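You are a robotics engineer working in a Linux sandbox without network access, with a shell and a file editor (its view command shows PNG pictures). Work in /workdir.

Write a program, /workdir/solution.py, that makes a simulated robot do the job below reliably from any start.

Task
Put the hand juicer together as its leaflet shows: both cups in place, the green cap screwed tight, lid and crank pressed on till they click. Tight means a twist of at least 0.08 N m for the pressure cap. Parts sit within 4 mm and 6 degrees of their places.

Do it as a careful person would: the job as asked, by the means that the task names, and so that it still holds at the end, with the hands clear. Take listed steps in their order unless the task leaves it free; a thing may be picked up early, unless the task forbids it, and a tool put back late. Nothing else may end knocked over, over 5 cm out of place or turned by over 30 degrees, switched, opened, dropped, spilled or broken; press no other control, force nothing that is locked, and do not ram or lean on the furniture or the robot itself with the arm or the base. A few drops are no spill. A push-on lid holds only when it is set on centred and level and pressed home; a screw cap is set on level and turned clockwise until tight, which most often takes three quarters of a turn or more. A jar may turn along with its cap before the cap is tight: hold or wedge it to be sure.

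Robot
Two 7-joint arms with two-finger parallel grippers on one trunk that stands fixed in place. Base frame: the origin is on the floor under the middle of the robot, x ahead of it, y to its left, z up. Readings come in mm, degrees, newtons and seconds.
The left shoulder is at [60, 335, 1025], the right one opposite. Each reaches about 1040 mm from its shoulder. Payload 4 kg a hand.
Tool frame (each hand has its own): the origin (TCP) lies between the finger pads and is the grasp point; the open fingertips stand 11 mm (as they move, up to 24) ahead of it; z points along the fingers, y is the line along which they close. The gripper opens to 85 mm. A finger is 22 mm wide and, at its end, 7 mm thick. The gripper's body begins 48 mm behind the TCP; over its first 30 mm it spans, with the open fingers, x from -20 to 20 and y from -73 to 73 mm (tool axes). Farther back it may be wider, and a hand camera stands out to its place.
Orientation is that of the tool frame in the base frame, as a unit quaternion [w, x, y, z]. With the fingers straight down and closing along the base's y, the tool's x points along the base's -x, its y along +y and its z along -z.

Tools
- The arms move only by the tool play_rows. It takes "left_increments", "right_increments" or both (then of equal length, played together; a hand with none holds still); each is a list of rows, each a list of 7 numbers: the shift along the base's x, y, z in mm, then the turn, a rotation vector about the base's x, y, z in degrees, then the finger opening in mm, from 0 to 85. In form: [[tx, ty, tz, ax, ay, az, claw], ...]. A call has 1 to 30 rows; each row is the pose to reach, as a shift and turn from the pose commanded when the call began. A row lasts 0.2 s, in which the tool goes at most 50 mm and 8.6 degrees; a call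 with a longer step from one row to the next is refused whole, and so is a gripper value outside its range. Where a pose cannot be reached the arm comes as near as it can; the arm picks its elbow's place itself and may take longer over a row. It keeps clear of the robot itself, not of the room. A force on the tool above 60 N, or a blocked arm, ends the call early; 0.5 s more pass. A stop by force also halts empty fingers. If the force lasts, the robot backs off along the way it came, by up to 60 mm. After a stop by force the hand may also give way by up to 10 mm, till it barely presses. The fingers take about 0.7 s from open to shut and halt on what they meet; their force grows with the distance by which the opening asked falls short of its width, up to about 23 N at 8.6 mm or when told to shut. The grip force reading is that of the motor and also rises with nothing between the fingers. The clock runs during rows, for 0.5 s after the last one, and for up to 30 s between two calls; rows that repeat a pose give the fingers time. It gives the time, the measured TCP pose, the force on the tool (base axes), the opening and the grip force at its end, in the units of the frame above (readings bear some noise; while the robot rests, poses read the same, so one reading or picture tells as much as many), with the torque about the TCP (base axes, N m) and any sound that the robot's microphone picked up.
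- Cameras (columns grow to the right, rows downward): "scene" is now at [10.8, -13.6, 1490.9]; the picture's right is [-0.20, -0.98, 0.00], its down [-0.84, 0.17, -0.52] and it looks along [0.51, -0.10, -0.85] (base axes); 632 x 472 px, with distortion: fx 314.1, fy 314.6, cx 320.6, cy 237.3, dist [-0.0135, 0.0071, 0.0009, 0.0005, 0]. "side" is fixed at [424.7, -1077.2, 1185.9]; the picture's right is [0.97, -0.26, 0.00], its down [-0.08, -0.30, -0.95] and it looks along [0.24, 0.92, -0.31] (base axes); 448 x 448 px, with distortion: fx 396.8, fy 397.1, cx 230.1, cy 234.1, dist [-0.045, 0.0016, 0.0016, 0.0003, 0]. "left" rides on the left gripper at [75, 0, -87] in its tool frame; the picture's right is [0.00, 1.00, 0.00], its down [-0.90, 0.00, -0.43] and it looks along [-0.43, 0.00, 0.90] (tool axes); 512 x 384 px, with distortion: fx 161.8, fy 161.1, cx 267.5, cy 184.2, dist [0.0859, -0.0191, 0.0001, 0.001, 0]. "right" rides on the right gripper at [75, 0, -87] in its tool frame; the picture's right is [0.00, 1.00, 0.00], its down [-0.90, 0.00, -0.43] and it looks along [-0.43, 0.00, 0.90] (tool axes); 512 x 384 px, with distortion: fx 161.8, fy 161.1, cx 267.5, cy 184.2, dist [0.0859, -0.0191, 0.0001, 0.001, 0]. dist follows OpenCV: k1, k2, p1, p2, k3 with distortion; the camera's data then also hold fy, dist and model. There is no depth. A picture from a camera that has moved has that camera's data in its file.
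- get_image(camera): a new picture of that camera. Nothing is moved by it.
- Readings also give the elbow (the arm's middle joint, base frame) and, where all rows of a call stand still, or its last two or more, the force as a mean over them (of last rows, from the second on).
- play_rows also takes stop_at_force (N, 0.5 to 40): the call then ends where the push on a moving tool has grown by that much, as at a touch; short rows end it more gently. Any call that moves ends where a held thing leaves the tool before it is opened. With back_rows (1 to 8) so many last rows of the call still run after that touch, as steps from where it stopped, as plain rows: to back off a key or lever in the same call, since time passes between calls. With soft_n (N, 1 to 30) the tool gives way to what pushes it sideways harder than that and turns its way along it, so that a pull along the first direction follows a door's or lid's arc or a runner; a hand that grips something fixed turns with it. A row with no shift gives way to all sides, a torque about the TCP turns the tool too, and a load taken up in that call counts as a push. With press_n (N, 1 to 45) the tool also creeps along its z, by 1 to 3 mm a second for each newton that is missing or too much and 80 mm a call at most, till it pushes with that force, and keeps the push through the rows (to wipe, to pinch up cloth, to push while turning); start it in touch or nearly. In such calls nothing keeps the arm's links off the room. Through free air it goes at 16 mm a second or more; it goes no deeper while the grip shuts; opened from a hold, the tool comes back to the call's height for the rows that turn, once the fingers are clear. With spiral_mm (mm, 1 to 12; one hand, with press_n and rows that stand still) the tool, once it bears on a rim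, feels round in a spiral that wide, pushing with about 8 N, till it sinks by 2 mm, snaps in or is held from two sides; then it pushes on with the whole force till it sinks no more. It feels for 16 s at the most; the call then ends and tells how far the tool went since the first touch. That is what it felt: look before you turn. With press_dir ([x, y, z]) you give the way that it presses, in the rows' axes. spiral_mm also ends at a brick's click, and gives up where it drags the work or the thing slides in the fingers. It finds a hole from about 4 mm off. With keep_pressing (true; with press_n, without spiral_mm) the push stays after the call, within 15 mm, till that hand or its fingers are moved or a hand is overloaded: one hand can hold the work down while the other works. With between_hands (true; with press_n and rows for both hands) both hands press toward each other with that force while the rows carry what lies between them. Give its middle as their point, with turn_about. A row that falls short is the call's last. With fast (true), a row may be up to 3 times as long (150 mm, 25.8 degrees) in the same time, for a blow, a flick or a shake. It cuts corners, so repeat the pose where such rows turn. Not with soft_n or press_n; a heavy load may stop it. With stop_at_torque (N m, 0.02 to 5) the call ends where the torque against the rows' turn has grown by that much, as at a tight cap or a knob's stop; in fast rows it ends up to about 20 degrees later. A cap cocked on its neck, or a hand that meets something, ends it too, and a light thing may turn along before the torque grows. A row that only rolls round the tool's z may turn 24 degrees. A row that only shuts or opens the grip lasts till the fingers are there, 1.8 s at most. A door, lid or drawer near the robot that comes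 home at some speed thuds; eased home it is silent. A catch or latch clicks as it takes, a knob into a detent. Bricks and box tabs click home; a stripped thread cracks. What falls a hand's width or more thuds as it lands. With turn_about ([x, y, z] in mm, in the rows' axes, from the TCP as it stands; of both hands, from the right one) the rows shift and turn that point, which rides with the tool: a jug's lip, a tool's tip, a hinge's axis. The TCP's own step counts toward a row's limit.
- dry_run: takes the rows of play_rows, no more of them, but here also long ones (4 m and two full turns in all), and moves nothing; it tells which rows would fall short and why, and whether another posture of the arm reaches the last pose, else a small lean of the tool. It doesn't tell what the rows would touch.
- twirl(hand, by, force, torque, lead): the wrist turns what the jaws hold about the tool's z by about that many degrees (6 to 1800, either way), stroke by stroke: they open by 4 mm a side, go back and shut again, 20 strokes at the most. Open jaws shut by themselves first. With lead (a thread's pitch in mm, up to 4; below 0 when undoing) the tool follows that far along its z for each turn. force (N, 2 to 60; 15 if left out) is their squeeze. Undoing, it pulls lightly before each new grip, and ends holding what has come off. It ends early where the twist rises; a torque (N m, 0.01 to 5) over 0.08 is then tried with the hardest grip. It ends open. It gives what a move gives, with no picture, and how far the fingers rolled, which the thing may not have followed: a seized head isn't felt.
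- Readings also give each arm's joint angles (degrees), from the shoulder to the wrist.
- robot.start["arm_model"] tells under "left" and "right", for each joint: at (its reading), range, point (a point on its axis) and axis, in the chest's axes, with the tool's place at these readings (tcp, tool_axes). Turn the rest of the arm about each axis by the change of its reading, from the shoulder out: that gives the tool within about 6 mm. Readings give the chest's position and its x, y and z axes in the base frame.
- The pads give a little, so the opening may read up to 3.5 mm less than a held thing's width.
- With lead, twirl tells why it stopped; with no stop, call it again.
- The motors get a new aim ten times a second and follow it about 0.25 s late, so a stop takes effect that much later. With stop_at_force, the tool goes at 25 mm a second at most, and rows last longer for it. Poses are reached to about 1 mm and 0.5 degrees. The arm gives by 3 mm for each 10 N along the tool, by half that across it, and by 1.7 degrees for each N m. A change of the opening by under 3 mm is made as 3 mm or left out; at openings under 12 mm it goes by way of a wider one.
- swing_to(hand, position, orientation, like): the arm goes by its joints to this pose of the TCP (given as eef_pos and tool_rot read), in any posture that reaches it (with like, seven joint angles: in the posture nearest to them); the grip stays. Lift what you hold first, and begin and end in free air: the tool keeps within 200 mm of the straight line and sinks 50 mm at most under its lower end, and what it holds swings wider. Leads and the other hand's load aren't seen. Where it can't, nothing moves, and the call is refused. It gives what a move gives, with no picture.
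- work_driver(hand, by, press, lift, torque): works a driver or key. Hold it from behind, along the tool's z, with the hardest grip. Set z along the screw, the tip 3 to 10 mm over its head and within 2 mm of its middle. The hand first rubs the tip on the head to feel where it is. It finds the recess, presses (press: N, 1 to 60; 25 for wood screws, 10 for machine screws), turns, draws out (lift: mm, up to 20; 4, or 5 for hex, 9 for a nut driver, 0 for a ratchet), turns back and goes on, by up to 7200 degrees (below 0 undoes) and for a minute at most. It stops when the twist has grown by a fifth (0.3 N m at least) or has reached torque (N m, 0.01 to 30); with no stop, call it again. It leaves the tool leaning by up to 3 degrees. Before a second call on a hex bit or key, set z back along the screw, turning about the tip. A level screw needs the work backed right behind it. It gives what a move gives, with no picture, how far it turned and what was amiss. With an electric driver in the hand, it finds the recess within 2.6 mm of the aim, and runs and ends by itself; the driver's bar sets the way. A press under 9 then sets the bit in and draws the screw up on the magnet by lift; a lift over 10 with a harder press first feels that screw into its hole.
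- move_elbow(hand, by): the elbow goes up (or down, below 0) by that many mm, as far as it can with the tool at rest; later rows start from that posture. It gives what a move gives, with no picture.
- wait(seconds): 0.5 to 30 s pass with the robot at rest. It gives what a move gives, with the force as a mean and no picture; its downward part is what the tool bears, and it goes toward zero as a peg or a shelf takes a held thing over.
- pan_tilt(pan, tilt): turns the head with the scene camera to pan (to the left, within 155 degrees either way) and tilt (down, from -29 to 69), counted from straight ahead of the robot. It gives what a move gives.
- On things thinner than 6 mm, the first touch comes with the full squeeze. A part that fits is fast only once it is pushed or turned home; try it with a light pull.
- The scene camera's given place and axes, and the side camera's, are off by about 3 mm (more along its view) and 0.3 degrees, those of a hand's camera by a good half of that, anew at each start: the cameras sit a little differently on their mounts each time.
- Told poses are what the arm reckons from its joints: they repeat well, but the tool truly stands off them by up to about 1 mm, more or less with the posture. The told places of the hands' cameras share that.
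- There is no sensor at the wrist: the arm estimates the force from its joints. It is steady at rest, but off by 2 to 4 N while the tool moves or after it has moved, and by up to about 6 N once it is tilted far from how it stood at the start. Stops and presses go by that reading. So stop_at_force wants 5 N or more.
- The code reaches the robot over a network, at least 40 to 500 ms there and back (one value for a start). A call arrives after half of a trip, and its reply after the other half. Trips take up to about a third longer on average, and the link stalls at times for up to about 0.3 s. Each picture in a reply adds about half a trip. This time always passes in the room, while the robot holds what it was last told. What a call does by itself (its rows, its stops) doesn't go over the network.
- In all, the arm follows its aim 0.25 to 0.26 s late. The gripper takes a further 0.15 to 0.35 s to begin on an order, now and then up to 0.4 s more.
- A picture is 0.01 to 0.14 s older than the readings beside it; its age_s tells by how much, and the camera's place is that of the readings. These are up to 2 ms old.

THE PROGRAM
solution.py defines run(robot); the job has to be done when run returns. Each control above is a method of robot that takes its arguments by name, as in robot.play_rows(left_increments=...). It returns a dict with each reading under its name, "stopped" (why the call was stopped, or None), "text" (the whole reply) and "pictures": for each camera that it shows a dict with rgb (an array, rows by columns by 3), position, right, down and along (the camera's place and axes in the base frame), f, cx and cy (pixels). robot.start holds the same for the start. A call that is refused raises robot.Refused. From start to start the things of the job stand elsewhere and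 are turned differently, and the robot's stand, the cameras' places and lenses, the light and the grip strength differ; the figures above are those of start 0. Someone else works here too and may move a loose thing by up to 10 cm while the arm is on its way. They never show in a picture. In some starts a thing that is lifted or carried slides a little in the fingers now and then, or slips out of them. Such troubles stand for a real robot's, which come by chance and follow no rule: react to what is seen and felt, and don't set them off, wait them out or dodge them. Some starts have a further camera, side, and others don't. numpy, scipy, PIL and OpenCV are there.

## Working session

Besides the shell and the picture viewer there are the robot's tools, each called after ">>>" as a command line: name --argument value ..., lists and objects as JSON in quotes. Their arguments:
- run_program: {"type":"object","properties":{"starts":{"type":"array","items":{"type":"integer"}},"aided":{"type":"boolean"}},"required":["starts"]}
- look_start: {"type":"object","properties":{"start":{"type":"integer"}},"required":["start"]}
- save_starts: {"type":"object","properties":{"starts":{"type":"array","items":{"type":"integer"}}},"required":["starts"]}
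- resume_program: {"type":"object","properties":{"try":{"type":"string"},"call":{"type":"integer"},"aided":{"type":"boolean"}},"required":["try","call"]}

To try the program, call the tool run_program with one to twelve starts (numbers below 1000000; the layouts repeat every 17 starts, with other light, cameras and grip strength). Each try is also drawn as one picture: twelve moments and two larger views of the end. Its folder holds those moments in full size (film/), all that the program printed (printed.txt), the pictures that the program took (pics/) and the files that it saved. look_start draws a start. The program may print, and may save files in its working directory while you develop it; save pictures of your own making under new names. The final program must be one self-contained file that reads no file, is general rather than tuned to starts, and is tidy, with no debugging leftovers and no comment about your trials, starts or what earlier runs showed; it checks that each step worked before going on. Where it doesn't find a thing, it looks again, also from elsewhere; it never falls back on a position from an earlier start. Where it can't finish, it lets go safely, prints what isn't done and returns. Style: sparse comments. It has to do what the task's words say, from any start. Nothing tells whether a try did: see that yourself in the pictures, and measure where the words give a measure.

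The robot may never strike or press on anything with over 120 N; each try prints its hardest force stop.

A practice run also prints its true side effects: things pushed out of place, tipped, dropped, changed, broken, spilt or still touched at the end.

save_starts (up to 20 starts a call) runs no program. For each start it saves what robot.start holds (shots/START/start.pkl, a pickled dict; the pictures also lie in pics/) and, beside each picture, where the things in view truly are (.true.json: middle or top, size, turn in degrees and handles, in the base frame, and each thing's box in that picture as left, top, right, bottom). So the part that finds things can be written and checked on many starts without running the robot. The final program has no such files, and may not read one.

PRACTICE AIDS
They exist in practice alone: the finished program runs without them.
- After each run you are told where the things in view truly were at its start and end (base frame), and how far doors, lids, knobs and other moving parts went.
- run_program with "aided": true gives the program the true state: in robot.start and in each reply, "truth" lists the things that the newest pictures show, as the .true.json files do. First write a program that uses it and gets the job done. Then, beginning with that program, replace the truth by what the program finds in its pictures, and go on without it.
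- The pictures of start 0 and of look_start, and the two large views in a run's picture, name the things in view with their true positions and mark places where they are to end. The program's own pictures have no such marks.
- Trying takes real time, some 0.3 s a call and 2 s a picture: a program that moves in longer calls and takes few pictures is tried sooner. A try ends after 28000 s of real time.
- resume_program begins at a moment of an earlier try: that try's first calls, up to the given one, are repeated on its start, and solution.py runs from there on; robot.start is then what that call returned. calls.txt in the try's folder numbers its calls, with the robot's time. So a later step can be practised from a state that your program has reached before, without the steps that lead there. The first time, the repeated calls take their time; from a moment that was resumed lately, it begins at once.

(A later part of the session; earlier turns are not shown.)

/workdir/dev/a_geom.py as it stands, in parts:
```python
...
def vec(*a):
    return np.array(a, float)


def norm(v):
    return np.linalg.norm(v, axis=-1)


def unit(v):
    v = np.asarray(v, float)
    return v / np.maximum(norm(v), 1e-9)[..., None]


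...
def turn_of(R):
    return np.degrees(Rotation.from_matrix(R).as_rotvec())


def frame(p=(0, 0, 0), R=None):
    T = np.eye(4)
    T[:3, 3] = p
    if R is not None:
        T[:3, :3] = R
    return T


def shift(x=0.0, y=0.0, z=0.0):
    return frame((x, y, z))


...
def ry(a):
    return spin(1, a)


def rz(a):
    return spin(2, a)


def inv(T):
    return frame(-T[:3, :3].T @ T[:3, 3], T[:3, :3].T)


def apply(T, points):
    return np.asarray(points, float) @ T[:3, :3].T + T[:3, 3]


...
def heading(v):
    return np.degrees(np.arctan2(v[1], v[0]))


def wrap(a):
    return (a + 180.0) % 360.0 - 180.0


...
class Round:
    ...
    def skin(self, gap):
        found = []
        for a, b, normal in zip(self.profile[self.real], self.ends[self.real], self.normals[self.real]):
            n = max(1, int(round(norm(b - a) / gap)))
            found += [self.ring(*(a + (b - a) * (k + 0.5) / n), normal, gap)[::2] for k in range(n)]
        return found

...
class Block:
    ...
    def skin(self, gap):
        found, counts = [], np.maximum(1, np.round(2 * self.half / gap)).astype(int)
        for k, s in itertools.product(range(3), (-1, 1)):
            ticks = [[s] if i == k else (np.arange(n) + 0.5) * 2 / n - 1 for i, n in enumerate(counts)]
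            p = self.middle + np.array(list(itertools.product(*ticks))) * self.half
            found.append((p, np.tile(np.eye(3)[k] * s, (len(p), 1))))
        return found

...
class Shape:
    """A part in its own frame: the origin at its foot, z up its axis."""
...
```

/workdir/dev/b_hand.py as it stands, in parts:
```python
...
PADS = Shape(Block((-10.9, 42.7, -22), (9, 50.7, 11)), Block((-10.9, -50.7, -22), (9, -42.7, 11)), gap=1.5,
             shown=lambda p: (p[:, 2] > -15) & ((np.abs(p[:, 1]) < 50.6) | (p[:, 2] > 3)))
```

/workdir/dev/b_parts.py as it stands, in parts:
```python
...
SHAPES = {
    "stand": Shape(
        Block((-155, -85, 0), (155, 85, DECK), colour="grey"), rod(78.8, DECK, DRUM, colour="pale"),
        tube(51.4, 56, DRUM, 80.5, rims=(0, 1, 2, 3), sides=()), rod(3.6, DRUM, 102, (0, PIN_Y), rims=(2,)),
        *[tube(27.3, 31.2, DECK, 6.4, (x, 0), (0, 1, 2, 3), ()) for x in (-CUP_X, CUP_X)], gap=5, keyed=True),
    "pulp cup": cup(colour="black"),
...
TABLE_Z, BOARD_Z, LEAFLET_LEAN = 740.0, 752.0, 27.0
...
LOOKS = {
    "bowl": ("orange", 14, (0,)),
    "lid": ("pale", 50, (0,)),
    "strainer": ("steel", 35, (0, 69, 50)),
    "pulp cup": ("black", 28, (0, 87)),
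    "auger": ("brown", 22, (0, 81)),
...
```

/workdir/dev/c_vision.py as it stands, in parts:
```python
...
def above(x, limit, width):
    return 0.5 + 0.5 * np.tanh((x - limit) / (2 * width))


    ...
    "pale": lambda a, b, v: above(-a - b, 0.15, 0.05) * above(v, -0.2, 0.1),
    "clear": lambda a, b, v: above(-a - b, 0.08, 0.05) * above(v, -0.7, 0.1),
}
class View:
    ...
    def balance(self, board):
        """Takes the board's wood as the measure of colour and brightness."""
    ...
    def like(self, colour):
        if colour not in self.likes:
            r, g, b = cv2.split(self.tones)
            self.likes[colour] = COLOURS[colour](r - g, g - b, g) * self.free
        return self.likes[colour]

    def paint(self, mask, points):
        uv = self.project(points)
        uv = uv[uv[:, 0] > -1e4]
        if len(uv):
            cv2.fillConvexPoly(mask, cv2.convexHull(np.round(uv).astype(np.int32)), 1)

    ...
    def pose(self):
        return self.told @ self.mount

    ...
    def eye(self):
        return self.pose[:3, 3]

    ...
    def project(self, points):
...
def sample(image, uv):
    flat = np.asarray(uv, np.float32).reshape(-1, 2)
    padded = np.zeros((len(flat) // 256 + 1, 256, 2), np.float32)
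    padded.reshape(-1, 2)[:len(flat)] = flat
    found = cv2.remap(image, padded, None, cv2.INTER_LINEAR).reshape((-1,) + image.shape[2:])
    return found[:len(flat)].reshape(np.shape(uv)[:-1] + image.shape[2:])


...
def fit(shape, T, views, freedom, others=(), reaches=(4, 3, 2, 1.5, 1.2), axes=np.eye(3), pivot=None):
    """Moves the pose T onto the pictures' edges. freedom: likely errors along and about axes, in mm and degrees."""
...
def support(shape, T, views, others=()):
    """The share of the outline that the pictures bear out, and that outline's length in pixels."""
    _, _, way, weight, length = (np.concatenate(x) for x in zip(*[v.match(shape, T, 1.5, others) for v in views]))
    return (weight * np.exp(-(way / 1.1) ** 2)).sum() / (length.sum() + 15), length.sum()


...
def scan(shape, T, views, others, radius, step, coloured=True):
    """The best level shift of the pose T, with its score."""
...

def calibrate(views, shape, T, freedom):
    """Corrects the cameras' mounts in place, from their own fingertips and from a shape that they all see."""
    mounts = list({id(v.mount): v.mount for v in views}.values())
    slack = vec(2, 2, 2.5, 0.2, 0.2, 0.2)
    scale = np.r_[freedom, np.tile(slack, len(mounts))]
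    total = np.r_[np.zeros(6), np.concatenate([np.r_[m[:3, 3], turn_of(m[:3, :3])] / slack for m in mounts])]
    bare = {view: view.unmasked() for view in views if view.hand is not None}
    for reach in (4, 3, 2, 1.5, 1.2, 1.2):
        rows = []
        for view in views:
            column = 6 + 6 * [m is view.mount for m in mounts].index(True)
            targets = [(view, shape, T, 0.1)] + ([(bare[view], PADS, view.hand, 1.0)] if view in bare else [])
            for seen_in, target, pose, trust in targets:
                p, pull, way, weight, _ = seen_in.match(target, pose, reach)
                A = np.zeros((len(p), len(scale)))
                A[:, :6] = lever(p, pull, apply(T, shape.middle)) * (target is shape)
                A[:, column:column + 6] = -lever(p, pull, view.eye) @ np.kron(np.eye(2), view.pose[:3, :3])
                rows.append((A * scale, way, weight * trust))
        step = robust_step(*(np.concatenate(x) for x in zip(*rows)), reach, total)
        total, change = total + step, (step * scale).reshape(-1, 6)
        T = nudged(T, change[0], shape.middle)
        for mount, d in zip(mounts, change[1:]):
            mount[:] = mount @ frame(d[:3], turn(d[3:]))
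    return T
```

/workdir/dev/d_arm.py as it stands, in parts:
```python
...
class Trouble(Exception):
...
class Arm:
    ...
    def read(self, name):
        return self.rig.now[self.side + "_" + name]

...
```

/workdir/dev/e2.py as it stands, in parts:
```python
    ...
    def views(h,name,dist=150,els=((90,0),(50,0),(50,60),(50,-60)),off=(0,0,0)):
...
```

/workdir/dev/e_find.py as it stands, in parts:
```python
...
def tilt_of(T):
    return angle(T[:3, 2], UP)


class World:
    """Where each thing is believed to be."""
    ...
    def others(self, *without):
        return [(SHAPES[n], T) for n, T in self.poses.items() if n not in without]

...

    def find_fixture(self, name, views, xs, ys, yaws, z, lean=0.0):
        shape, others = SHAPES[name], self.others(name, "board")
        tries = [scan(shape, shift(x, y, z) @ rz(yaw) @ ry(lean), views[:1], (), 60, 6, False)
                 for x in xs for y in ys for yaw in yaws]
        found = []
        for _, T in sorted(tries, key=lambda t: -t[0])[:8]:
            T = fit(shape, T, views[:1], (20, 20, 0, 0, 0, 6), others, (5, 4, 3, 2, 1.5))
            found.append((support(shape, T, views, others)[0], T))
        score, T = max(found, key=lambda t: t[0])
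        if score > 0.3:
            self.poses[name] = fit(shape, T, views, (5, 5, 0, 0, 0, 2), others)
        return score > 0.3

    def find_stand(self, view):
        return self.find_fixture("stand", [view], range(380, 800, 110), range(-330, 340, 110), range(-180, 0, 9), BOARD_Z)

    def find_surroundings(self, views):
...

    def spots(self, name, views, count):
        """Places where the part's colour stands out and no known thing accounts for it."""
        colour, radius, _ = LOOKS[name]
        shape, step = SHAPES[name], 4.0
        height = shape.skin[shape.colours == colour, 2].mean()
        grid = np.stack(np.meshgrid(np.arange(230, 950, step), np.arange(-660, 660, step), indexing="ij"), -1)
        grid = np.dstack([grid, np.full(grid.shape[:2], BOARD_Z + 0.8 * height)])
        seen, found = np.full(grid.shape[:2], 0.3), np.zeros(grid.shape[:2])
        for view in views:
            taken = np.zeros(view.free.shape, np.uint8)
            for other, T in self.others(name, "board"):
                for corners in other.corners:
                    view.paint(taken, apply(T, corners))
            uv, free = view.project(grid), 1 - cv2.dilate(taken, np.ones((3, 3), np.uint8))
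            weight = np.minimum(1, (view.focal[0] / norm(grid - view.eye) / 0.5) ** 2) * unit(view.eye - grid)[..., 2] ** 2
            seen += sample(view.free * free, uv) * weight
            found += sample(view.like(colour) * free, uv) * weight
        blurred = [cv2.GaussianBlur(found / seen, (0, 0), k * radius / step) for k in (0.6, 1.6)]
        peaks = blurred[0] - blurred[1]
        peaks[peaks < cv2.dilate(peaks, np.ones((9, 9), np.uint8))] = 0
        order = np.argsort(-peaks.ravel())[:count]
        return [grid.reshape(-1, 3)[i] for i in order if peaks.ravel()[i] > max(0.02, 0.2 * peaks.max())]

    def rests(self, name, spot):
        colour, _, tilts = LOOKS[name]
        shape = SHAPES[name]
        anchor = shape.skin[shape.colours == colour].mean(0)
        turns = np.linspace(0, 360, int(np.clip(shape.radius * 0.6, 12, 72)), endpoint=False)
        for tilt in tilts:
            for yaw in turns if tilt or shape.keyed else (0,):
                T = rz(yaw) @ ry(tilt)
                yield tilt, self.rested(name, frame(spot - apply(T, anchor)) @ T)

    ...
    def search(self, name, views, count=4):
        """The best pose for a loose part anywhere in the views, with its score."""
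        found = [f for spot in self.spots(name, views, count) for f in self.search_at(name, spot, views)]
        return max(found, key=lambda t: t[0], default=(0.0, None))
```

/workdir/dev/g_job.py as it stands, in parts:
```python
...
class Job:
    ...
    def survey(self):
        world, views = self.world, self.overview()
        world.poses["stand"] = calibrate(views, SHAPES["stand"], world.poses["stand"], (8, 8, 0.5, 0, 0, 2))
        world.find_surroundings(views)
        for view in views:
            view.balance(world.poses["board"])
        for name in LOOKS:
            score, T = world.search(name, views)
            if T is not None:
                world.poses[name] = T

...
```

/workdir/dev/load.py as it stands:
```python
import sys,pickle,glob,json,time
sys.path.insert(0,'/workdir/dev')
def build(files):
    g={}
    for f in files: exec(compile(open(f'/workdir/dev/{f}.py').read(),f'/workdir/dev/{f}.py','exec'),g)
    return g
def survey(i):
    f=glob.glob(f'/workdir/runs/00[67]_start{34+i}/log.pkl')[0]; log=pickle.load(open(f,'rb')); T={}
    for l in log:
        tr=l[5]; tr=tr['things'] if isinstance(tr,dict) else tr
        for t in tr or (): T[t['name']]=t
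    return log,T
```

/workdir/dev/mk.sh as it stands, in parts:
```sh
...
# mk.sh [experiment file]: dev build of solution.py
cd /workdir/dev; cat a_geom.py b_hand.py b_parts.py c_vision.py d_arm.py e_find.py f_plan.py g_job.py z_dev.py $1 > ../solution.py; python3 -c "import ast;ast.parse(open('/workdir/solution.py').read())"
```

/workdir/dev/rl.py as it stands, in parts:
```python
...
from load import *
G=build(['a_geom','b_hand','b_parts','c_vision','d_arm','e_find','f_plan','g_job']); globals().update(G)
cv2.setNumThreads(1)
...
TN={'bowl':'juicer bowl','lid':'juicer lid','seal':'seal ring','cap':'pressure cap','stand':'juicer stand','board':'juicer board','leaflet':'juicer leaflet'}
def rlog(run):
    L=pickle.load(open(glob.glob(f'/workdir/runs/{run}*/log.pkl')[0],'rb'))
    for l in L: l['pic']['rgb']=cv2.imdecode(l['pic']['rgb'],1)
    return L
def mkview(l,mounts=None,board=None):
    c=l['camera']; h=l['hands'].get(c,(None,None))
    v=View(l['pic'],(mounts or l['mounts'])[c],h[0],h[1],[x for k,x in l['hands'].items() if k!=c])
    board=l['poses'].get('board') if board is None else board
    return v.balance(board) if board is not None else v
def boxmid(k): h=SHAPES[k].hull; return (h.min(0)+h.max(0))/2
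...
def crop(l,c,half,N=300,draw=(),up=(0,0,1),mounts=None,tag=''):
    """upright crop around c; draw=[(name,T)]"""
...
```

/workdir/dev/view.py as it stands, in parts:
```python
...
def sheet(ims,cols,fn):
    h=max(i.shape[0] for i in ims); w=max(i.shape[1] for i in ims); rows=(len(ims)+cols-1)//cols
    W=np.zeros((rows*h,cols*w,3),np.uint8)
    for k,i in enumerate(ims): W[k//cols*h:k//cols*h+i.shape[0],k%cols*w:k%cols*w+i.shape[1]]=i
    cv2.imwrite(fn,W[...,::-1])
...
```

>>> run_program --starts '[60,61,62,63,64,65,66,67]' --aided true

```text
start 60: the program ran to its end; ended at 23 s after 22 calls; force stops 0; side effects: none; picture: runs/011_start60/film.png
truly, at the start (base frame, mm): juicer stand middle [588.0, -52.0, 804.0], turned -90.0 degrees; juice cup middle [485.0, -260.0, 784.0], turned 165.0 degrees; juicer bowl middle [589.0, 324.0, 792.0], turned -89.0 degrees; seal ring middle [447.0, 94.0, 756.0], turned -26.0 degrees; auger middle [505.0, -385.0, 823.0], turned 139.0 degrees; strainer middle [664.0, -272.0, 788.0], turned -90.0 degrees; pulp cup middle [428.0, 230.0, 784.0], turned 58.0 degrees; pusher middle [747.0, -182.0, 761.0], turned 111.0 degrees; juicer lid middle [662.0, -416.0, 779.0], turned 143.0 degrees; crank middle [448.0, -46.0, 773.0], turned 0.0 degrees; pressure cap middle [478.0, 315.0, 761.0], turned 62.0 degrees; juicer board middle [568.0, -52.0, 748.0], turned -90.0 degrees
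truly, at the end (base frame, mm): juicer stand middle [588.0, -52.0, 804.0], turned -90.0 degrees; juice cup middle [485.0, -260.0, 784.0], turned 165.0 degrees; juicer bowl middle [589.0, 324.0, 792.0], turned -89.0 degrees; seal ring middle [447.0, 94.0, 756.0], turned -26.0 degrees; auger middle [505.0, -385.0, 823.0], turned 139.0 degrees; strainer middle [664.0, -272.0, 788.0], turned -90.0 degrees; pulp cup middle [428.0, 230.0, 784.0], turned 58.0 degrees; pusher middle [747.0, -182.0, 761.0], turned 111.0 degrees; juicer lid middle [662.0, -416.0, 779.0], turned 143.0 degrees; crank middle [448.0, -46.0, 773.0], turned 0.0 degrees; pressure cap middle [478.0, 315.0, 761.0], turned 62.0 degrees

start 61: the program ran to its end; ended at 26 s after 22 calls; force stops 0; side effects: none; picture: runs/011_start61/film.png
truly, at the start (base frame, mm): juicer stand middle [564.0, -19.0, 804.0], turned -90.0 degrees; juice cup middle [425.0, -219.0, 784.0], turned -90.0 degrees; juicer bowl middle [579.0, 374.0, 792.0], turned 78.0 degrees; seal ring middle [366.0, 103.0, 752.0], turned -108.0 degrees; auger middle [417.0, -390.0, 823.0], turned -36.0 degrees; strainer middle [707.0, -289.0, 788.0], turned -7.0 degrees; pulp cup middle [389.0, 190.0, 784.0], turned 114.0 degrees; pusher middle [540.0, -215.0, 773.0], turned -81.0 degrees; juicer lid middle [591.0, -440.0, 777.0], turned -90.0 degrees; crank middle [358.0, -13.0, 758.0], turned -165.0 degrees; pressure cap middle [686.0, 42.0, 761.0], turned 110.0 degrees; juicer board middle [544.0, -19.0, 748.0], turned -90.0 degrees
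truly, at the end (base frame, mm): juicer stand middle [564.0, -19.0, 804.0], turned -90.0 degrees; juice cup middle [425.0, -219.0, 784.0], turned -90.0 degrees; juicer bowl middle [579.0, 374.0, 792.0], turned 78.0 degrees; seal ring middle [366.0, 103.0, 752.0], turned -108.0 degrees; auger middle [417.0, -390.0, 823.0], turned -36.0 degrees; strainer middle [707.0, -289.0, 788.0], turned -7.0 degrees; pulp cup middle [389.0, 190.0, 784.0], turned 114.0 degrees; pusher middle [540.0, -215.0, 773.0], turned -81.0 degrees; juicer lid middle [591.0, -440.0, 777.0], turned -90.0 degrees; crank middle [358.0, -13.0, 758.0], turned -165.0 degrees; pressure cap middle [686.0, 42.0, 761.0], turned 110.0 degrees; kitchen cloth middle [588.0, -761.0, 763.0], its own corners [[556.0, -857.0, 746.0], [630.0, -829.0, 741.0], [599.0, -680.0, 741.0], [480.0, -732.0, 741.0]], 24% lying open

start 62: the program ran to its end; ended at 31 s after 22 calls; force stops 0; side effects: none; picture: runs/011_start62/film.png
truly, at the start (base frame, mm): juicer stand middle [516.0, -15.0, 804.0], turned -87.0 degrees; juice cup middle [513.0, -232.0, 784.0], turned -41.0 degrees; juicer bowl middle [507.0, 354.0, 792.0], turned 31.0 degrees; seal ring middle [366.0, 105.0, 756.0], turned 43.0 degrees; auger middle [446.0, -331.0, 823.0], turned 109.0 degrees; strainer middle [733.0, 67.0, 775.0], turned 89.0 degrees; pulp cup middle [364.0, 177.0, 784.0], turned -87.0 degrees; pusher middle [411.0, -200.0, 773.0], turned 89.0 degrees; juicer lid middle [573.0, -361.0, 779.0], turned -85.0 degrees; crank middle [353.0, -21.0, 765.0], turned -152.0 degrees; pressure cap middle [435.0, 168.0, 761.0], turned 76.0 degrees; juicer board middle [496.0, -16.0, 748.0], turned -87.0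 degrees; juicer leaflet middle [851.0, -337.0, 873.0], turned -91.0 degrees
truly, at the end (base frame, mm): juicer stand middle [516.0, -15.0, 804.0], turned -87.0 degrees; juice cup middle [513.0, -232.0, 784.0], turned -41.0 degrees; juicer bowl middle [507.0, 354.0, 792.0], turned 31.0 degrees; seal ring middle [366.0, 105.0, 756.0], turned 43.0 degrees; auger middle [446.0, -331.0, 823.0], turned 109.0 degrees; strainer middle [733.0, 67.0, 775.0], turned 89.0 degrees; pulp cup middle [364.0, 177.0, 784.0], turned -87.0 degrees; pusher middle [411.0, -200.0, 773.0], turned 89.0 degrees; juicer lid middle [573.0, -361.0, 779.0], turned -85.0 degrees; crank middle [353.0, -21.0, 765.0], turned -152.0 degrees; pressure cap middle [435.0, 168.0, 761.0], turned 76.0 degrees; kitchen cloth middle [538.0, -761.0, 763.0], its own corners [[506.0, -857.0, 746.0], [580.0, -829.0, 741.0], [549.0, -680.0, 741.0], [430.0, -732.0, 741.0]], 24% lying open

start 63: the program ran to its end; ended at 24 s after 22 calls; force stops 0; side effects: none; picture: runs/011_start63/film.png
truly, at the start (base frame, mm): juicer stand middle [681.0, -8.0, 804.0], turned -90.0 degrees; juice cup middle [519.0, -185.0, 784.0], turned -67.0 degrees; juicer bowl middle [690.0, 390.0, 792.0], turned -72.0 degrees; seal ring middle [498.0, 126.0, 756.0], turned -3.0 degrees; auger middle [510.0, -300.0, 823.0], turned -148.0 degrees; strainer middle [670.0, -229.0, 788.0], turned 81.0 degrees; pulp cup middle [540.0, 191.0, 784.0], turned -90.0 degrees; pusher middle [668.0, 196.0, 773.0], turned -76.0 degrees; juicer lid middle [692.0, -387.0, 779.0], turned -43.0 degrees; crank middle [479.0, -76.0, 759.0], turned -161.0 degrees; pressure cap middle [803.0, -38.0, 761.0], turned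 -14.0 degrees; juicer board middle [661.0, -8.0, 748.0], turned -90.0 degrees
truly, at the end (base frame, mm): juicer stand middle [681.0, -8.0, 804.0], turned -90.0 degrees; juice cup middle [519.0, -185.0, 784.0], turned -67.0 degrees; juicer bowl middle [690.0, 390.0, 792.0], turned -72.0 degrees; seal ring middle [498.0, 126.0, 756.0], turned -3.0 degrees; auger middle [510.0, -300.0, 823.0], turned -148.0 degrees; strainer middle [670.0, -229.0, 788.0], turned 81.0 degrees; pulp cup middle [540.0, 191.0, 784.0], turned -90.0 degrees; pusher middle [668.0, 196.0, 773.0], turned -76.0 degrees; juicer lid middle [692.0, -387.0, 779.0], turned -43.0 degrees; crank middle [479.0, -76.0, 759.0], turned -161.0 degrees; pressure cap middle [803.0, -38.0, 761.0], turned -14.0 degrees

start 64: the program ran to its end; ended at 32 s after 22 calls; force stops 0; side effects: none; picture: runs/011_start64/film.png
truly, at the start (base frame, mm): juicer stand middle [665.0, -21.0, 804.0], turned 92.0 degrees; juice cup middle [432.0, -235.0, 784.0], turned 108.0 degrees; juicer bowl middle [536.0, 362.0, 792.0], turned -162.0 degrees; seal ring middle [416.0, 113.0, 756.0], turned -89.0 degrees; auger middle [515.0, -58.0, 823.0], turned -49.0 degrees; strainer middle [629.0, -290.0, 788.0], turned -3.0 degrees; pulp cup middle [582.0, 203.0, 784.0], turned -46.0 degrees; pusher middle [377.0, 183.0, 773.0], turned 48.0 degrees; juicer lid middle [563.0, -435.0, 775.0], turned -3.0 degrees; crank middle [518.0, -174.0, 765.0], turned -57.0 degrees; pressure cap middle [505.0, 228.0, 761.0], turned -96.0 degrees; juicer board middle [537.0, 5.0, 748.0], turned -89.0 degrees
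truly, at the end (base frame, mm): juicer stand middle [665.0, -21.0, 804.0], turned 92.0 degrees; juice cup middle [432.0, -235.0, 784.0], turned 108.0 degrees; juicer bowl middle [536.0, 362.0, 792.0], turned -162.0 degrees; seal ring middle [416.0, 113.0, 756.0], turned -89.0 degrees; auger middle [515.0, -58.0, 823.0], turned -49.0 degrees; strainer middle [629.0, -290.0, 788.0], turned -3.0 degrees; pulp cup middle [582.0, 203.0, 784.0], turned -46.0 degrees; pusher middle [377.0, 183.0, 773.0], turned 48.0 degrees; juicer lid middle [563.0, -435.0, 775.0], turned -3.0 degrees; crank middle [518.0, -174.0, 765.0], turned -57.0 degrees; pressure cap middle [505.0, 228.0, 761.0], turned -96.0 degrees; kitchen cloth middle [588.0, -761.0, 763.0], its own corners [[556.0, -857.0, 746.0], [630.0, -829.0, 741.0], [599.0, -680.0, 741.0], [480.0, -732.0, 741.0]], 24% lying open

start 65: the program ran to its end; ended at 25 s after 22 calls; force stops 0; side effects: none; picture: runs/011_start65/film.png
truly, at the start (base frame, mm): juicer stand middle [619.0, 19.0, 804.0], turned -87.0 degrees; juice cup middle [494.0, -175.0, 784.0], turned 10.0 degrees; juicer bowl middle [527.0, 362.0, 792.0], turned -156.0 degrees; seal ring middle [576.0, -183.0, 756.0], turned 11.0 degrees; auger middle [477.0, -331.0, 823.0], turned -176.0 degrees; strainer middle [732.0, -237.0, 788.0], turned 75.0 degrees; pulp cup middle [817.0, 229.0, 767.0], turned -83.0 degrees; pusher middle [485.0, 110.0, 773.0], turned 76.0 degrees; juicer lid middle [634.0, -389.0, 779.0], turned 99.0 degrees; crank middle [460.0, 56.0, 763.0], turned -162.0 degrees; pressure cap middle [783.0, 66.0, 755.0], turned -77.0 degrees; juicer board middle [599.0, 18.0, 748.0], turned -87.0 degrees
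truly, at the end (base frame, mm): juicer stand middle [619.0, 19.0, 804.0], turned -87.0 degrees; juice cup middle [494.0, -175.0, 784.0], turned 10.0 degrees; juicer bowl middle [527.0, 362.0, 792.0], turned -156.0 degrees; seal ring middle [576.0, -183.0, 756.0], turned 11.0 degrees; auger middle [477.0, -331.0, 823.0], turned -176.0 degrees; strainer middle [732.0, -237.0, 788.0], turned 75.0 degrees; pulp cup middle [817.0, 229.0, 767.0], turned -83.0 degrees; pusher middle [485.0, 110.0, 773.0], turned 76.0 degrees; juicer lid middle [634.0, -389.0, 779.0], turned 99.0 degrees; crank middle [460.0, 56.0, 763.0], turned -162.0 degrees; pressure cap middle [783.0, 66.0, 755.0], turned -77.0 degrees

start 66: the program ran to its end; ended at 32 s after 22 calls; force stops 0; side effects: none; picture: runs/011_start66/film.png
truly, at the start (base frame, mm): juicer stand middle [549.0, 12.0, 804.0], turned -89.0 degrees; juice cup middle [498.0, -201.0, 784.0], turned 102.0 degrees; juicer bowl middle [479.0, 340.0, 792.0], turned -165.0 degrees; seal ring middle [505.0, 200.0, 756.0], turned 94.0 degrees; auger middle [399.0, -191.0, 823.0], turned 118.0 degrees; strainer middle [660.0, -307.0, 788.0], turned -89.0 degrees; pulp cup middle [400.0, -3.0, 784.0], turned 15.0 degrees; pusher middle [401.0, -80.0, 773.0], turned -98.0 degrees; juicer lid middle [504.0, -343.0, 779.0], turned 144.0 degrees; crank middle [677.0, 3.0, 765.0], turned 146.0 degrees; pressure cap middle [380.0, 170.0, 761.0], turned 88.0 degrees; juicer board middle [529.0, 11.0, 748.0], turned -89.0 degrees; juicer leaflet middle [910.0, -223.0, 873.0], turned -89.0 degrees
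truly, at the end (base frame, mm): juicer stand middle [549.0, 12.0, 804.0], turned -89.0 degrees; juice cup middle [498.0, -201.0, 784.0], turned 102.0 degrees; juicer bowl middle [479.0, 340.0, 792.0], turned -165.0 degrees; seal ring middle [505.0, 200.0, 756.0], turned 94.0 degrees; auger middle [399.0, -191.0, 823.0], turned 118.0 degrees; strainer middle [660.0, -307.0, 788.0], turned -89.0 degrees; pulp cup middle [400.0, -3.0, 784.0], turned 15.0 degrees; pusher middle [401.0, -80.0, 773.0], turned -98.0 degrees; juicer lid middle [504.0, -343.0, 779.0], turned 144.0 degrees; crank middle [677.0, 3.0, 765.0], turned 146.0 degrees; pressure cap middle [380.0, 170.0, 761.0], turned 88.0 degrees; kitchen cloth middle [587.0, -661.0, 763.0], its own corners [[556.0, -757.0, 746.0], [629.0, -729.0, 741.0], [599.0, -581.0, 741.0], [480.0, -632.0, 741.0]], 24% lying open

start 67: the program ran to its end; ended at 30 s after 22 calls; force stops 0; side effects: none; picture: runs/011_start67/film.png
truly, at the start (base frame, mm): juicer stand middle [611.0, 114.0, 804.0], turned -89.0 degrees; juice cup middle [462.0, -47.0, 784.0], turned 61.0 degrees; juicer bowl middle [549.0, 506.0, 792.0], turned -139.0 degrees; seal ring middle [463.0, 180.0, 756.0], turned 65.0 degrees; auger middle [552.0, -104.0, 823.0], turned 15.0 degrees; strainer middle [738.0, -138.0, 788.0], turned -132.0 degrees; pulp cup middle [440.0, 313.0, 784.0], turned -16.0 degrees; pusher middle [470.0, -251.0, 773.0], turned 36.0 degrees; juicer lid middle [615.0, -318.0, 776.0], turned -175.0 degrees; crank middle [549.0, 310.0, 765.0], turned -142.0 degrees; pressure cap middle [733.0, 315.0, 761.0], turned 154.0 degrees; juicer board middle [591.0, 114.0, 748.0], turned -89.0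 degrees
truly, at the end (base frame, mm): juicer stand middle [611.0, 114.0, 804.0], turned -89.0 degrees; juice cup middle [462.0, -47.0, 784.0], turned 61.0 degrees; juicer bowl middle [549.0, 506.0, 792.0], turned -139.0 degrees; seal ring middle [463.0, 180.0, 756.0], turned 65.0 degrees; auger middle [552.0, -104.0, 823.0], turned 15.0 degrees; strainer middle [738.0, -138.0, 788.0], turned -132.0 degrees; pulp cup middle [440.0, 313.0, 784.0], turned -16.0 degrees; pusher middle [470.0, -251.0, 773.0], turned 36.0 degrees; juicer lid middle [615.0, -318.0, 776.0], turned -175.0 degrees; crank middle [549.0, 310.0, 765.0], turned -142.0 degrees; pressure cap middle [733.0, 315.0, 761.0], turned 154.0 degrees; kitchen cloth middle [638.0, -661.0, 763.0], its own corners [[606.0, -757.0, 746.0], [679.0, -729.0, 741.0], [649.0, -580.0, 741.0], [530.0, -632.0, 741.0]], 24% lying open
```

```bash
cd /workdir/dev; python3 - <<'E'
s=open('e_find.py').read()
old=s[s.index("    def spots"):s.index("    def rests")]
new='''    def spots(self, name, views, count, rise=0.0):
        """Places where the part's colour stands out all round and no known thing accounts for it."""
        colour, radius, _ = LOOKS[name]
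        shape, step = SHAPES[name], 4.0
        height = BOARD_Z + rise + 0.8 * shape.skin[shape.colours == colour, 2].mean()
        grid = np.mgrid[200:1000:step, -720:720:step, height:height + 1][..., 0].transpose(1, 2, 0)
        seen, found = np.zeros(grid.shape[:2]), np.zeros(grid.shape[:2])
        for view in views:
            taken = np.zeros(view.free.shape, np.uint8)
            for other, T in self.others(name, "board"):
                for corners in other.corners:
                    view.paint(taken, apply(T, corners))
            uv, free = view.project(grid), 1 - cv2.dilate(taken, np.ones((5, 5), np.uint8))
            weight = np.minimum(1, (view.focal[0] / norm(grid - view.eye) / 0.5) ** 2) * unit(view.eye - grid)[..., 2] ** 2
            seen += sample(view.free * free, uv) * weight
            found += sample(view.like(colour) * free, uv) * weight
        usual = np.percentile(found[seen > 0.2] / seen[seen > 0.2], 25) if (seen > 0.2).any() else 0
        found, seen = (cv2.GaussianBlur(x, (0, 0), 0.5 * radius / step) for x in (found, seen))
        level, reach = (found + 0.2 * usual) / (seen + 0.2), (1.6 * radius + 10) / step
        around = [np.roll(level, np.round(reach * vec(np.cos(a), np.sin(a))).astype(int), (0, 1)) for a in np.arange(8) * np.pi / 4]
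        peaks = level - np.sort(around, 0)[-3]
        peaks[peaks < cv2.dilate(peaks, np.ones((11, 11), np.uint8))] = 0
        order = np.argsort(-peaks.ravel())[:count]
        return [grid.reshape(-1, 3)[i] for i in order if peaks.ravel()[i] > max(0.01, 0.2 * peaks.max())]

'''
s=s.replace(old,new)
open('e_find.py','w').write(s)
s=open('c_vision.py').read()
s=s.replace('''above(-a - b, 0.08, 0.05) * above(v, -0.7, 0.1)''','''np.clip(0.5 - a - b, 0, 1) * above(v, -0.9, 0.1)''')
open('c_vision.py','w').write(s)
E
cat > tfind.py <<'E'
from rl import *
def slog(i):
    L=rlog(f'01[01]_start{51+i}'); return L
def err(W,T,k):
    t=T.get(TN.get(k,k))
    if t is None or k not in W.poses: return '?!!'
    P=W.poses[k]
    e=apply(P,boxmid(k))-t['centre']; e=e[:2] if k in('stand','board') else e; r='%.1f'%norm(e); bad=norm(e)>3.5
    if t.get('tilt') or tilt_of(P)>.1: r+='/t%.0f:%d'%(tilt_of(P),t['tilt']); bad|=abs(tilt_of(P)-t['tilt'])>5
    if SHAPES[k].keyed and not t['tilt']: y=wrap(heading(P[:3,0])-t['yaw']); r+='/y%.1f'%y; bad|=abs(y)>4
    return r+('!!' if bad else '')
def setup(i):
    L=slog(i); M={c:np.eye(4) for c in('left','right','scene')}
    V=[mkview(l,M) for l in L]; W=World(); W.find_stand(V[0])
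    W.poses['stand']=calibrate(V,SHAPES['stand'],W.poses['stand'],(8,8,.5,0,0,2))
    W.find_surroundings(V)
    for v in V: v.balance(W.poses['board'])
    return L,M,V,W
def one(i):
    t0=time.time(); L,M,V,W=setup(i); T=L[-1]['truth']
    out=f'{i}: stand {err(W,T,"stand")} board {err(W,T,"board")} {"leaflet" in W.poses} '
    for k in LOOKS:
        S=W.spots(k,V,8); c=T[TN.get(k,k)]['centre'] if k!='ring' else (0,0,0)
        rank=[j for j,s in enumerate(S) if norm(s[:2]-c[:2])<SHAPES[k].radius*.8+10][:1]
        s,P=W.search(k,V)
        if P is not None: W.poses[k]=P
        e=err(W,T,k) if k!='ring' else str(np.round(apply(inv(W.poses['board']),P[:3,3]))) if P is not None else ''
        if '!!' in e or rank!=[0] or s<.33 or '/t' in e or k=='ring': out+=f'| {k[:5]} {s*100:.0f} r{rank[0] if rank else "-"} {e} '
    pickle.dump((W.poses,M),open(f'/workdir/dev/world{i}.pkl','wb'))
    return out+f'{time.time()-t0:.0f}s'
if __name__=='__main__':
    from multiprocessing import Pool
    for r in Pool(2).imap(one,[int(a) for a in sys.argv[1:]] or range(17)): print(r,flush=True)
E
time python3 tfind.py
```

```text
Traceback (most recent call last):
  File "/workdir/dev/tfind.py", line 33, in <module>
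    for r in Pool(2).imap(one,[int(a) for a in sys.argv[1:]] or range(17)): print(r,flush=True)
             ~~~~~~~~~~~~^^^^^^^^^^^^^^^^^^^^^^^^^^^^^^^^^^^^^^^^^^^^^^^^^
multiprocessing.pool.MaybeEncodingError: Error sending result: '<multiprocessing.pool.ExceptionWithTraceback object at 0x7f26d9acf8c0>'. Reason: 'PicklingError("Can't pickle <class 'Trouble'>: attribute lookup Trouble on builtins failed")'

real	0m3.703s
user	0m6.665s
sys	0m0.231s
```

```bash
cd /workdir/dev; cat > t.py <<'E'
from tfind import *
for i in range(17):
    L=slog(i); M={c:np.eye(4) for c in('left','right','scene')}
    V=[mkview(l,M) for l in L]; W=World(); W.find_stand(V[0]); T=L[-1]['truth']
    W.poses['stand']=calibrate(V,SHAPES['stand'],W.poses['stand'],(8,8,.5,0,0,2))
    b=T['juicer board']; B=shift(*b['centre'][:2],740)@rz(b['yaw'])
    print(i,err(W,T,'stand'),np.round(W.poses['stand'][:2,3]-T['juicer stand']['centre'][:2],1),'%.2f %.2f'%(support(SHAPES['board'],B,V,W.others())[0],support(SHAPES['board'],B,V[:1],W.others())[0]),[np.round(np.r_[m[:3,3],turn_of(m[:3,:3])],1).tolist() for m in M.values()][:2])
E
python3 t.py
```

```text
0 5.7/y-1.6!! [ 5.6 -1.3] 0.39 0.55 [[-0.1, -3.6, -3.8, 0.0, -0.1, -0.2], [-0.9, -0.7, -2.1, 0.0, 0.0, 0.0]]
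1 0.2/y0.4 [ 0.1 -0.1] 0.46 0.50 [[-0.3, -0.5, 1.5, 0.0, 0.0, 0.0], [-0.6, 1.5, -1.0, 0.0, -0.0, 0.0]]
2 0.3/y-0.4 [-0.2  0.3] 0.51 0.50 [[1.1, -0.3, 1.2, 0.1, 0.2, 0.0], [-1.3, 0.2, 1.3, 0.1, 0.1, 0.1]]
3 0.6/y-0.0 [-0.6 -0.1] 0.63 0.67 [[0.2, 0.8, 2.3, 0.1, -0.1, -0.3], [-1.3, -0.6, -2.6, -0.0, -0.0, 0.1]]
4 1.1/y-0.2 [-0.5  1. ] 0.51 0.42 [[-0.3, -1.1, -2.1, 0.0, -0.1, 0.4], [1.1, -2.1, 3.0, 0.1, 0.1, 0.1]]
5 0.2/y0.5 [0.2 0.1] 0.47 0.54 [[0.4, 1.3, 0.4, 0.0, 0.0, -0.1], [0.7, 0.3, 3.6, -0.1, 0.1, 0.1]]
6 0.8/y0.3 [ 0.7 -0.4] 0.48 0.55 [[-1.0, -0.3, -1.7, -0.0, 0.0, 0.1], [1.5, -1.2, -1.4, -0.1, -0.2, -0.1]]
7 0.5/y0.2 [-0.4  0.1] 0.49 0.43 [[-0.5, -1.0, -2.7, 0.1, 0.2, -0.1], [-0.3, 0.3, 0.6, -0.1, -0.1, -0.1]]
8 0.5/y-0.5 [ 0.1 -0.5] 0.41 0.47 [[-1.5, 1.3, -3.6, -0.1, -0.0, 0.0], [-0.3, 0.4, 2.3, 0.0, -0.1, 0.0]]
9 0.5/y0.4 [-0.5  0.2] 0.51 0.46 [[0.1, -1.1, 0.5, 0.1, 0.0, 0.1], [1.3, 0.2, 1.9, 0.1, 0.0, -0.1]]
10 0.8/y0.4 [0.6 0.6] 0.43 0.49 [[1.3, 1.1, 1.0, 0.1, -0.2, -0.0], [-0.7, 0.3, -0.3, -0.2, -0.1, 0.2]]
11 0.5/y0.5 [-0.2  0.4] 0.47 0.63 [[0.2, 0.8, 1.8, -0.0, -0.0, -0.1], [-1.0, 0.1, -2.8, 0.0, 0.2, 0.0]]
12 1.5/y0.6 [0.8 1.3] 0.36 0.46 [[0.8, -0.4, -1.4, 0.2, 0.1, -0.1], [1.2, -1.9, 2.9, -0.2, 0.3, -0.1]]
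13 0.7/y-179.8!! [-0.2  0.7] 0.44 0.42 [[-2.3, -0.8, 0.8, -0.0, -0.2, 0.1], [-1.1, 0.6, 0.3, -0.0, 0.2, 0.1]]
14 1.1/y0.3 [-0.8 -0.7] 0.45 0.44 [[-0.3, -0.7, 6.5, 0.1, -0.1, -0.1], [-0.8, 0.2, 3.0, 0.0, 0.1, 0.0]]
15 0.7/y0.4 [ 0.5 -0.5] 0.45 0.48 [[-2.3, 0.6, -4.9, -0.1, -0.1, 0.1], [-0.6, -2.3, -1.2, 0.0, -0.0, 0.1]]
16 0.2/y-0.2 [-0.2  0. ] 0.56 0.56 [[-0.2, -0.2, 0.1, 0.1, 0.1, -0.1], [-0.0, 0.6, 0.1, -0.1, 0.1, -0.0]]
```

```bash
cd /workdir/dev; cat > t.py <<'E'
from tfind import *
SHAPES['pads']=PADS
ims=[]
for i in (0,14):
    L=slog(i); M={c:np.eye(4) for c in('left','right','scene')}
    V=[mkview(l,M) for l in L]; W=World(); W.find_stand(V[0]); T=L[-1]['truth']; print(err(W,T,'stand'))
    S=W.poses['stand']=calibrate(V,SHAPES['stand'],W.poses['stand'],(8,8,.5,0,0,2))
    for k in (5,7):
        H=L[k]['hands']['left'][0]; ims.append(crop(L[k],H[:3,3],62,420,[('pads',H)],-H[:3,0],M))
    ims.append(crop(L[5],S[:3,3]+(0,60,20),120,420,[('stand',S)],(1,0,0),M))
sheet(ims,3,OUT)
E
python3 t.py
```

```text
8.9/y-1.8!!
8.8/y0.3!!
```

View /workdir/pics/s.png

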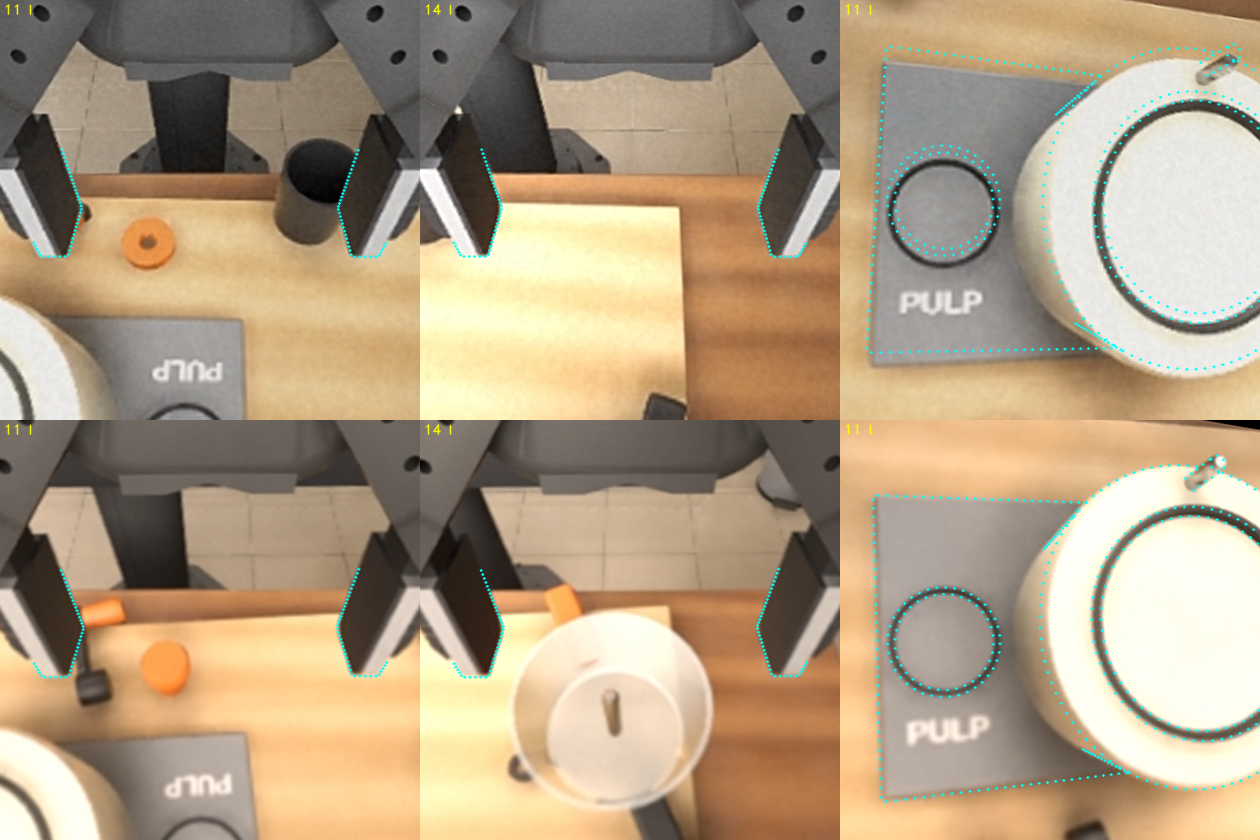

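```bash
cd /workdir/dev; python3 - <<'E'
s=open('e_find.py').read()
old=s[s.index("    def find_fixture"):s.index("    def spots")]
new='''    def find_fixture(self, name, view, xs, ys, yaws, z, lean=0.0):
        shape, others = SHAPES[name], self.others(name, "board")
        tries = [scan(shape, shift(x, y, z) @ rz(yaw) @ ry(lean), [view], (), 60, 6, False)
                 for x in xs for y in ys for yaw in yaws]
        poses = [fit(shape, T, [view], (20, 20, 0, 0, 0, 6), others, (5, 4, 3, 2, 1.5))
                 for _, T in sorted(tries, key=lambda t: -t[0])[:8]]
        score, T = max(((support(shape, T, [view], others)[0], T) for T in poses), key=lambda t: t[0])
        if score > 0.3:
            self.poses[name] = T
        return score > 0.3

    def find_stand(self, view):
        return self.find_fixture("stand", view, range(380, 800, 110), range(-330, 340, 110), range(-180, 0, 9), BOARD_Z)

    def refit(self, name, views, radius=18):
        """Finds a level thing again near where it was."""
        shape, others = SHAPES[name], self.others(name, "board")
        tries = [scan(shape, frame(self.poses[name][:3, 3]) @ rz(a) @ frame(R=self.poses[name][:3, :3]), views, others, radius, 2, False)
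                 for a in np.arange(-4, 4.1, 1)]
        self.poses[name] = fit(shape, max(tries, key=lambda t: t[0])[1], views, (3, 3, 0, 0, 0, 1), others, (3, 2, 1.5, 1.2))

    def find_surroundings(self, views):
        """From an overview whose first picture is the head's: the cameras' mounts, the stand, the leaflet, the board."""
        head, stand, board = views[0], SHAPES["stand"], SHAPES["board"]
        first = self.poses["stand"]
        calibrate(views[1:], stand, first, np.zeros(6), 0.0)
        self.refit("stand", views[1:])
        head.mount[:3, 3] += (self.poses["stand"] - first)[:3, 3] @ head.pose[:3, :3]
        T = calibrate(views, stand, self.poses["stand"], (3, 3, 0.5, 0, 0, 1), 0.1)
        pin = Shape(stand.solids[3], gap=2)
        self.poses["stand"] = max((T, T @ rz(180)), key=lambda T: support(pin, T, views)[0])
        if self.find_fixture("leaflet", head, range(700, 1000, 110), range(-550, 560, 110), range(-20, 21, 4), TABLE_Z, LEAFLET_LEAN):
            self.refit("leaflet", views)
        x, y = T[:2, 3]
        if not self.find_fixture("board", head, x + vec(-130, -20, 90), y + vec(-110, 0, 110), np.arange(-105, -74, 1.5), TABLE_Z):
            raise Trouble("the board is not to be seen")
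        ends = Shape(*board.solids, gap=12, shown=lambda p: np.abs(p[:, 0]) > 409)
        self.poses["board"] = max((self.poses["board"] @ shift(d) for d in range(-240, 241, 3)),
                                  key=lambda T: np.prod(support(ends, T, views)))
        self.refit("board", views, 10)
        for view in views:
            view.balance(self.poses["board"])

'''
s=s.replace(old,new)
open('e_find.py','w').write(s)
s=open('c_vision.py').read()
s=s.replace('def calibrate(views, shape, T, freedom):','def calibrate(views, shape, T, freedom, trust):')
s=s.replace('[(view, shape, T, 0.1)] +','[(view, shape, T, trust)] +').replace('for seen_in, target, pose, trust in targets','for seen_in, target, pose, share in targets').replace('weight * trust))','weight * share))')
s=s.replace('slack = vec(2, 2, 2.5, 0.2, 0.2, 0.2)','slack = vec(2, 2, 3, 0.2, 0.2, 0.2)')
s=s.replace("for reach in (4, 3, 2, 1.5, 1.2, 1.2):","for reach in (3, 2, 1.5, 1.2, 1.2) if trust else (6, 5, 4, 3, 2):")
open('c_vision.py','w').write(s)
s=open('g_job.py').read()
s=s.replace('''        world.poses["stand"] = calibrate(views, SHAPES["stand"], world.poses["stand"], (8, 8, 0.5, 0, 0, 2))
        world.find_surroundings(views)
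        for view in views:
            view.balance(world.poses["board"])
''','''        world.find_surroundings(views)
''')
open('g_job.py','w').write(s)
s=open('tfind.py').read()
s=s.replace("""    W.poses['stand']=calibrate(V,SHAPES['stand'],W.poses['stand'],(8,8,.5,0,0,2))
""","").replace("    for v in V: v.balance(W.poses['board'])\n","")
open('tfind.py','w').write(s)
s=open('load.py').read()
s=s.replace("g={}","g=sys.modules['__main__'].__dict__.setdefault('_G',{'__name__':'__main__'})")
open('load.py','w').write(s)
s=open('rl.py').read()
s=s.replace("globals().update(G)","globals().update({k:v for k,v in G.items() if k!='__name__'})")
open('rl.py','w').write(s)
E
time python3 tfind.py
```

```text
0: stand 1.3/y-0.5 board 1.4 True | lid 64 r2 0.9/y-0.6 | strai 47 r- 328.5/t84:51!! | pulp  59 r3 0.6 | auger 43 r1 1.4 | crank 48 r2 0.7/t84:85 | juice 29 r- 487.5/t100:0!! 22s
1: stand 0.2/y0.4 board 1.0 True | bowl 34 r3 1.6/y-0.2 | lid 13 r4 336.1/t30:0/y28.1!! | strai 45 r0 1.2/t71:71 | auger 49 r2 0.6 | crank 55 r3 1.4/t86:85 | juice 23 r- 314.5/t86:0!! 20s
2: stand 0.4/y-0.4 board 1.2 True | bowl 31 r2 1.6/y-0.4 | crank 59 r1 1.7/t85:86 | juice 37 r- 419.3/t103:0!! 23s
3: stand 0.6/y-0.0 board 1.5 True | bowl 43 r1 2.1/y-0.4 | lid 11 r5 308.2/t9:13!! | strai 46 r0 1.3/t71:70 | crank 60 r1 1.2/t85:86 | cap 54 r0 0.6/t91:90 | juice 44 r2 0.2/t87:88 24s
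4: stand 1.1/y-0.2 board 216.5!! True | bowl 39 r1 2.9/t2:0/y0.4 | lid 13 r4 308.7/t23:0/y51.9!! | strai 46 r1 1.0/t70:70 | pulp  57 r0 0.9/t0:0 | crank 59 r1 0.2/t88:88 | pushe 21 r0 11.8!! | cap 46 r0 2.7/t2:0 | juice 11 r- 462.6/t80:0!! 23s
5: stand 0.2/y0.5 board 1.1 True | bowl 36 r1 1.5/y0.5 | crank 57 r0 0.7/t84:86 | juice 29 r5 471.2/t84:0!! 27s
6: stand 0.8/y0.3 board 1.5 True | bowl 36 r- 1.2/y-0.3 | strai 51 r4 820.9/t69:0!! | crank 56 r1 1.1/t86:86 | seal 67 r0 0.7/t32:32 | juice 23 r6 440.1/t83:0!! 24s
7: stand 0.4/y0.2 board 46.5!! True | bowl 32 r0 1.4/y0.3 | lid 71 r1 0.5/y1.0 | strai 50 r0 2.1/t2:0 | crank 58 r1 1.1/t116:116 | cap 51 r0 609.1/t86:0!! | juice 27 r4 527.9/t86:0!! 24s
8: stand 0.5/y-0.5 board 1.2 True | bowl 33 r1 0.9/y-0.0 | strai 58 r1 0.7 | auger 41 r0 1.3/t2:0 | crank 55 r1 1.4/t84:85 | juice 35 r1 0.5/t86:88 24s
9: stand 0.5/y0.4 board 0.6 True | bowl 31 r3 1.9/y0.3 | pulp  35 r7 716.8/t88:0!! | crank 55 r1 0.6/y0.4 | juice 17 r- 415.6/t78:0!! 22s
10: stand 0.8/y0.4 board 41.0!! True | bowl 33 r- 1.1/y0.3 | lid 63 r1 1.6/t11:12 | strai 48 r0 3.4/t5:0 | auger 49 r2 1.1 | crank 26 r4 65.5/t102:105!! | pushe 52 r1 1.1 | seal 28 r0 8.0/t31:22!! | cap 36 r0 1.3/t67:0!! | juice 22 r- 458.1/t83:0!! 23s
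11: stand 0.5/y0.5 board 0.8 True | bowl 34 r- 1.6/y-0.4 | strai 47 r0 2.7/t71:70 | crank 53 r1 1.2/t81:80 | juice 22 r5 426.4/t84:0!! 23s
12: stand 1.5/y0.6 board 0.4 True | bowl 31 r0 2.1/y-0.4 | crank 51 r2 1.2/t104:103 | juice 47 r3 0.8 26s
13: stand 0.7/y0.2 board 1.9 True | bowl 38 r4 1.3/y-0.2 | lid 65 r0 1.1/t9:9 | crank 59 r1 0.8/t87:86 | juice 43 r1 0.3 23s
14: stand 0.8/y0.3 board 0.5 True | bowl 35 r1 3.9/t2:0/y-0.3!! | strai 68 r1 0.8 | pulp  56 r0 1.1/t87:88 | crank 45 r1 1.4/t90:90 | cap 49 r0 1.2/t90:90 | juice 33 r6 209.9/t101:0!! 22s
15: stand 0.7/y0.4 board 27.3!! True | bowl 37 r1 1.9/y-0.1 | crank 58 r0 1.3/t87:86 | juice 22 r7 359.6/t83:0!! 24s
16: stand 0.2/y-0.2 board 1.2 True | bowl 38 r2 2.1/y-0.0 | lid 71 r2 1.4/t10:10 | crank 58 r1 0.4/t86:86 | juice 16 r- 529.7/t93:0!! 21s
real	3m26.441s
user	6m32.409s
sys	0m0.619s
```

```bash
cd /workdir/dev; cat > t.py <<'E'
from tfind import *
ims=[]
for i in (0,4,10,15):
    L,M,V,W=setup(i); step=3.
    grid=np.mgrid[1000:200:-step,720:-720:-step,775:776][...,0].transpose(1,2,0)
    seen=np.zeros(grid.shape[:2]); found=np.zeros(grid.shape[:2]+(3,))
    for view in V:
        uv=view.project(grid); w=np.minimum(1,(view.focal[0]/norm(grid-view.eye)/0.5)**2)*unit(view.eye-grid)[...,2]**2*sample(view.free,uv)
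        seen+=w; found+=sample(view.tones,uv)*w[...,None]
    m=found/(seen[...,None]+1e-6)
    ims.append(np.uint8(np.clip(np.exp(m)*(200,170,120),0,255)))
    ims.append(np.uint8(np.clip(np.dstack([.5-(m[...,0]-m[...,2])]*3),0,1)*255))
    ims.append(np.uint8(np.clip(np.dstack([seen/3]*3),0,1)*255))
sheet(ims,3,OUT)
E
python3 t.py
```

```text
(no output)
```

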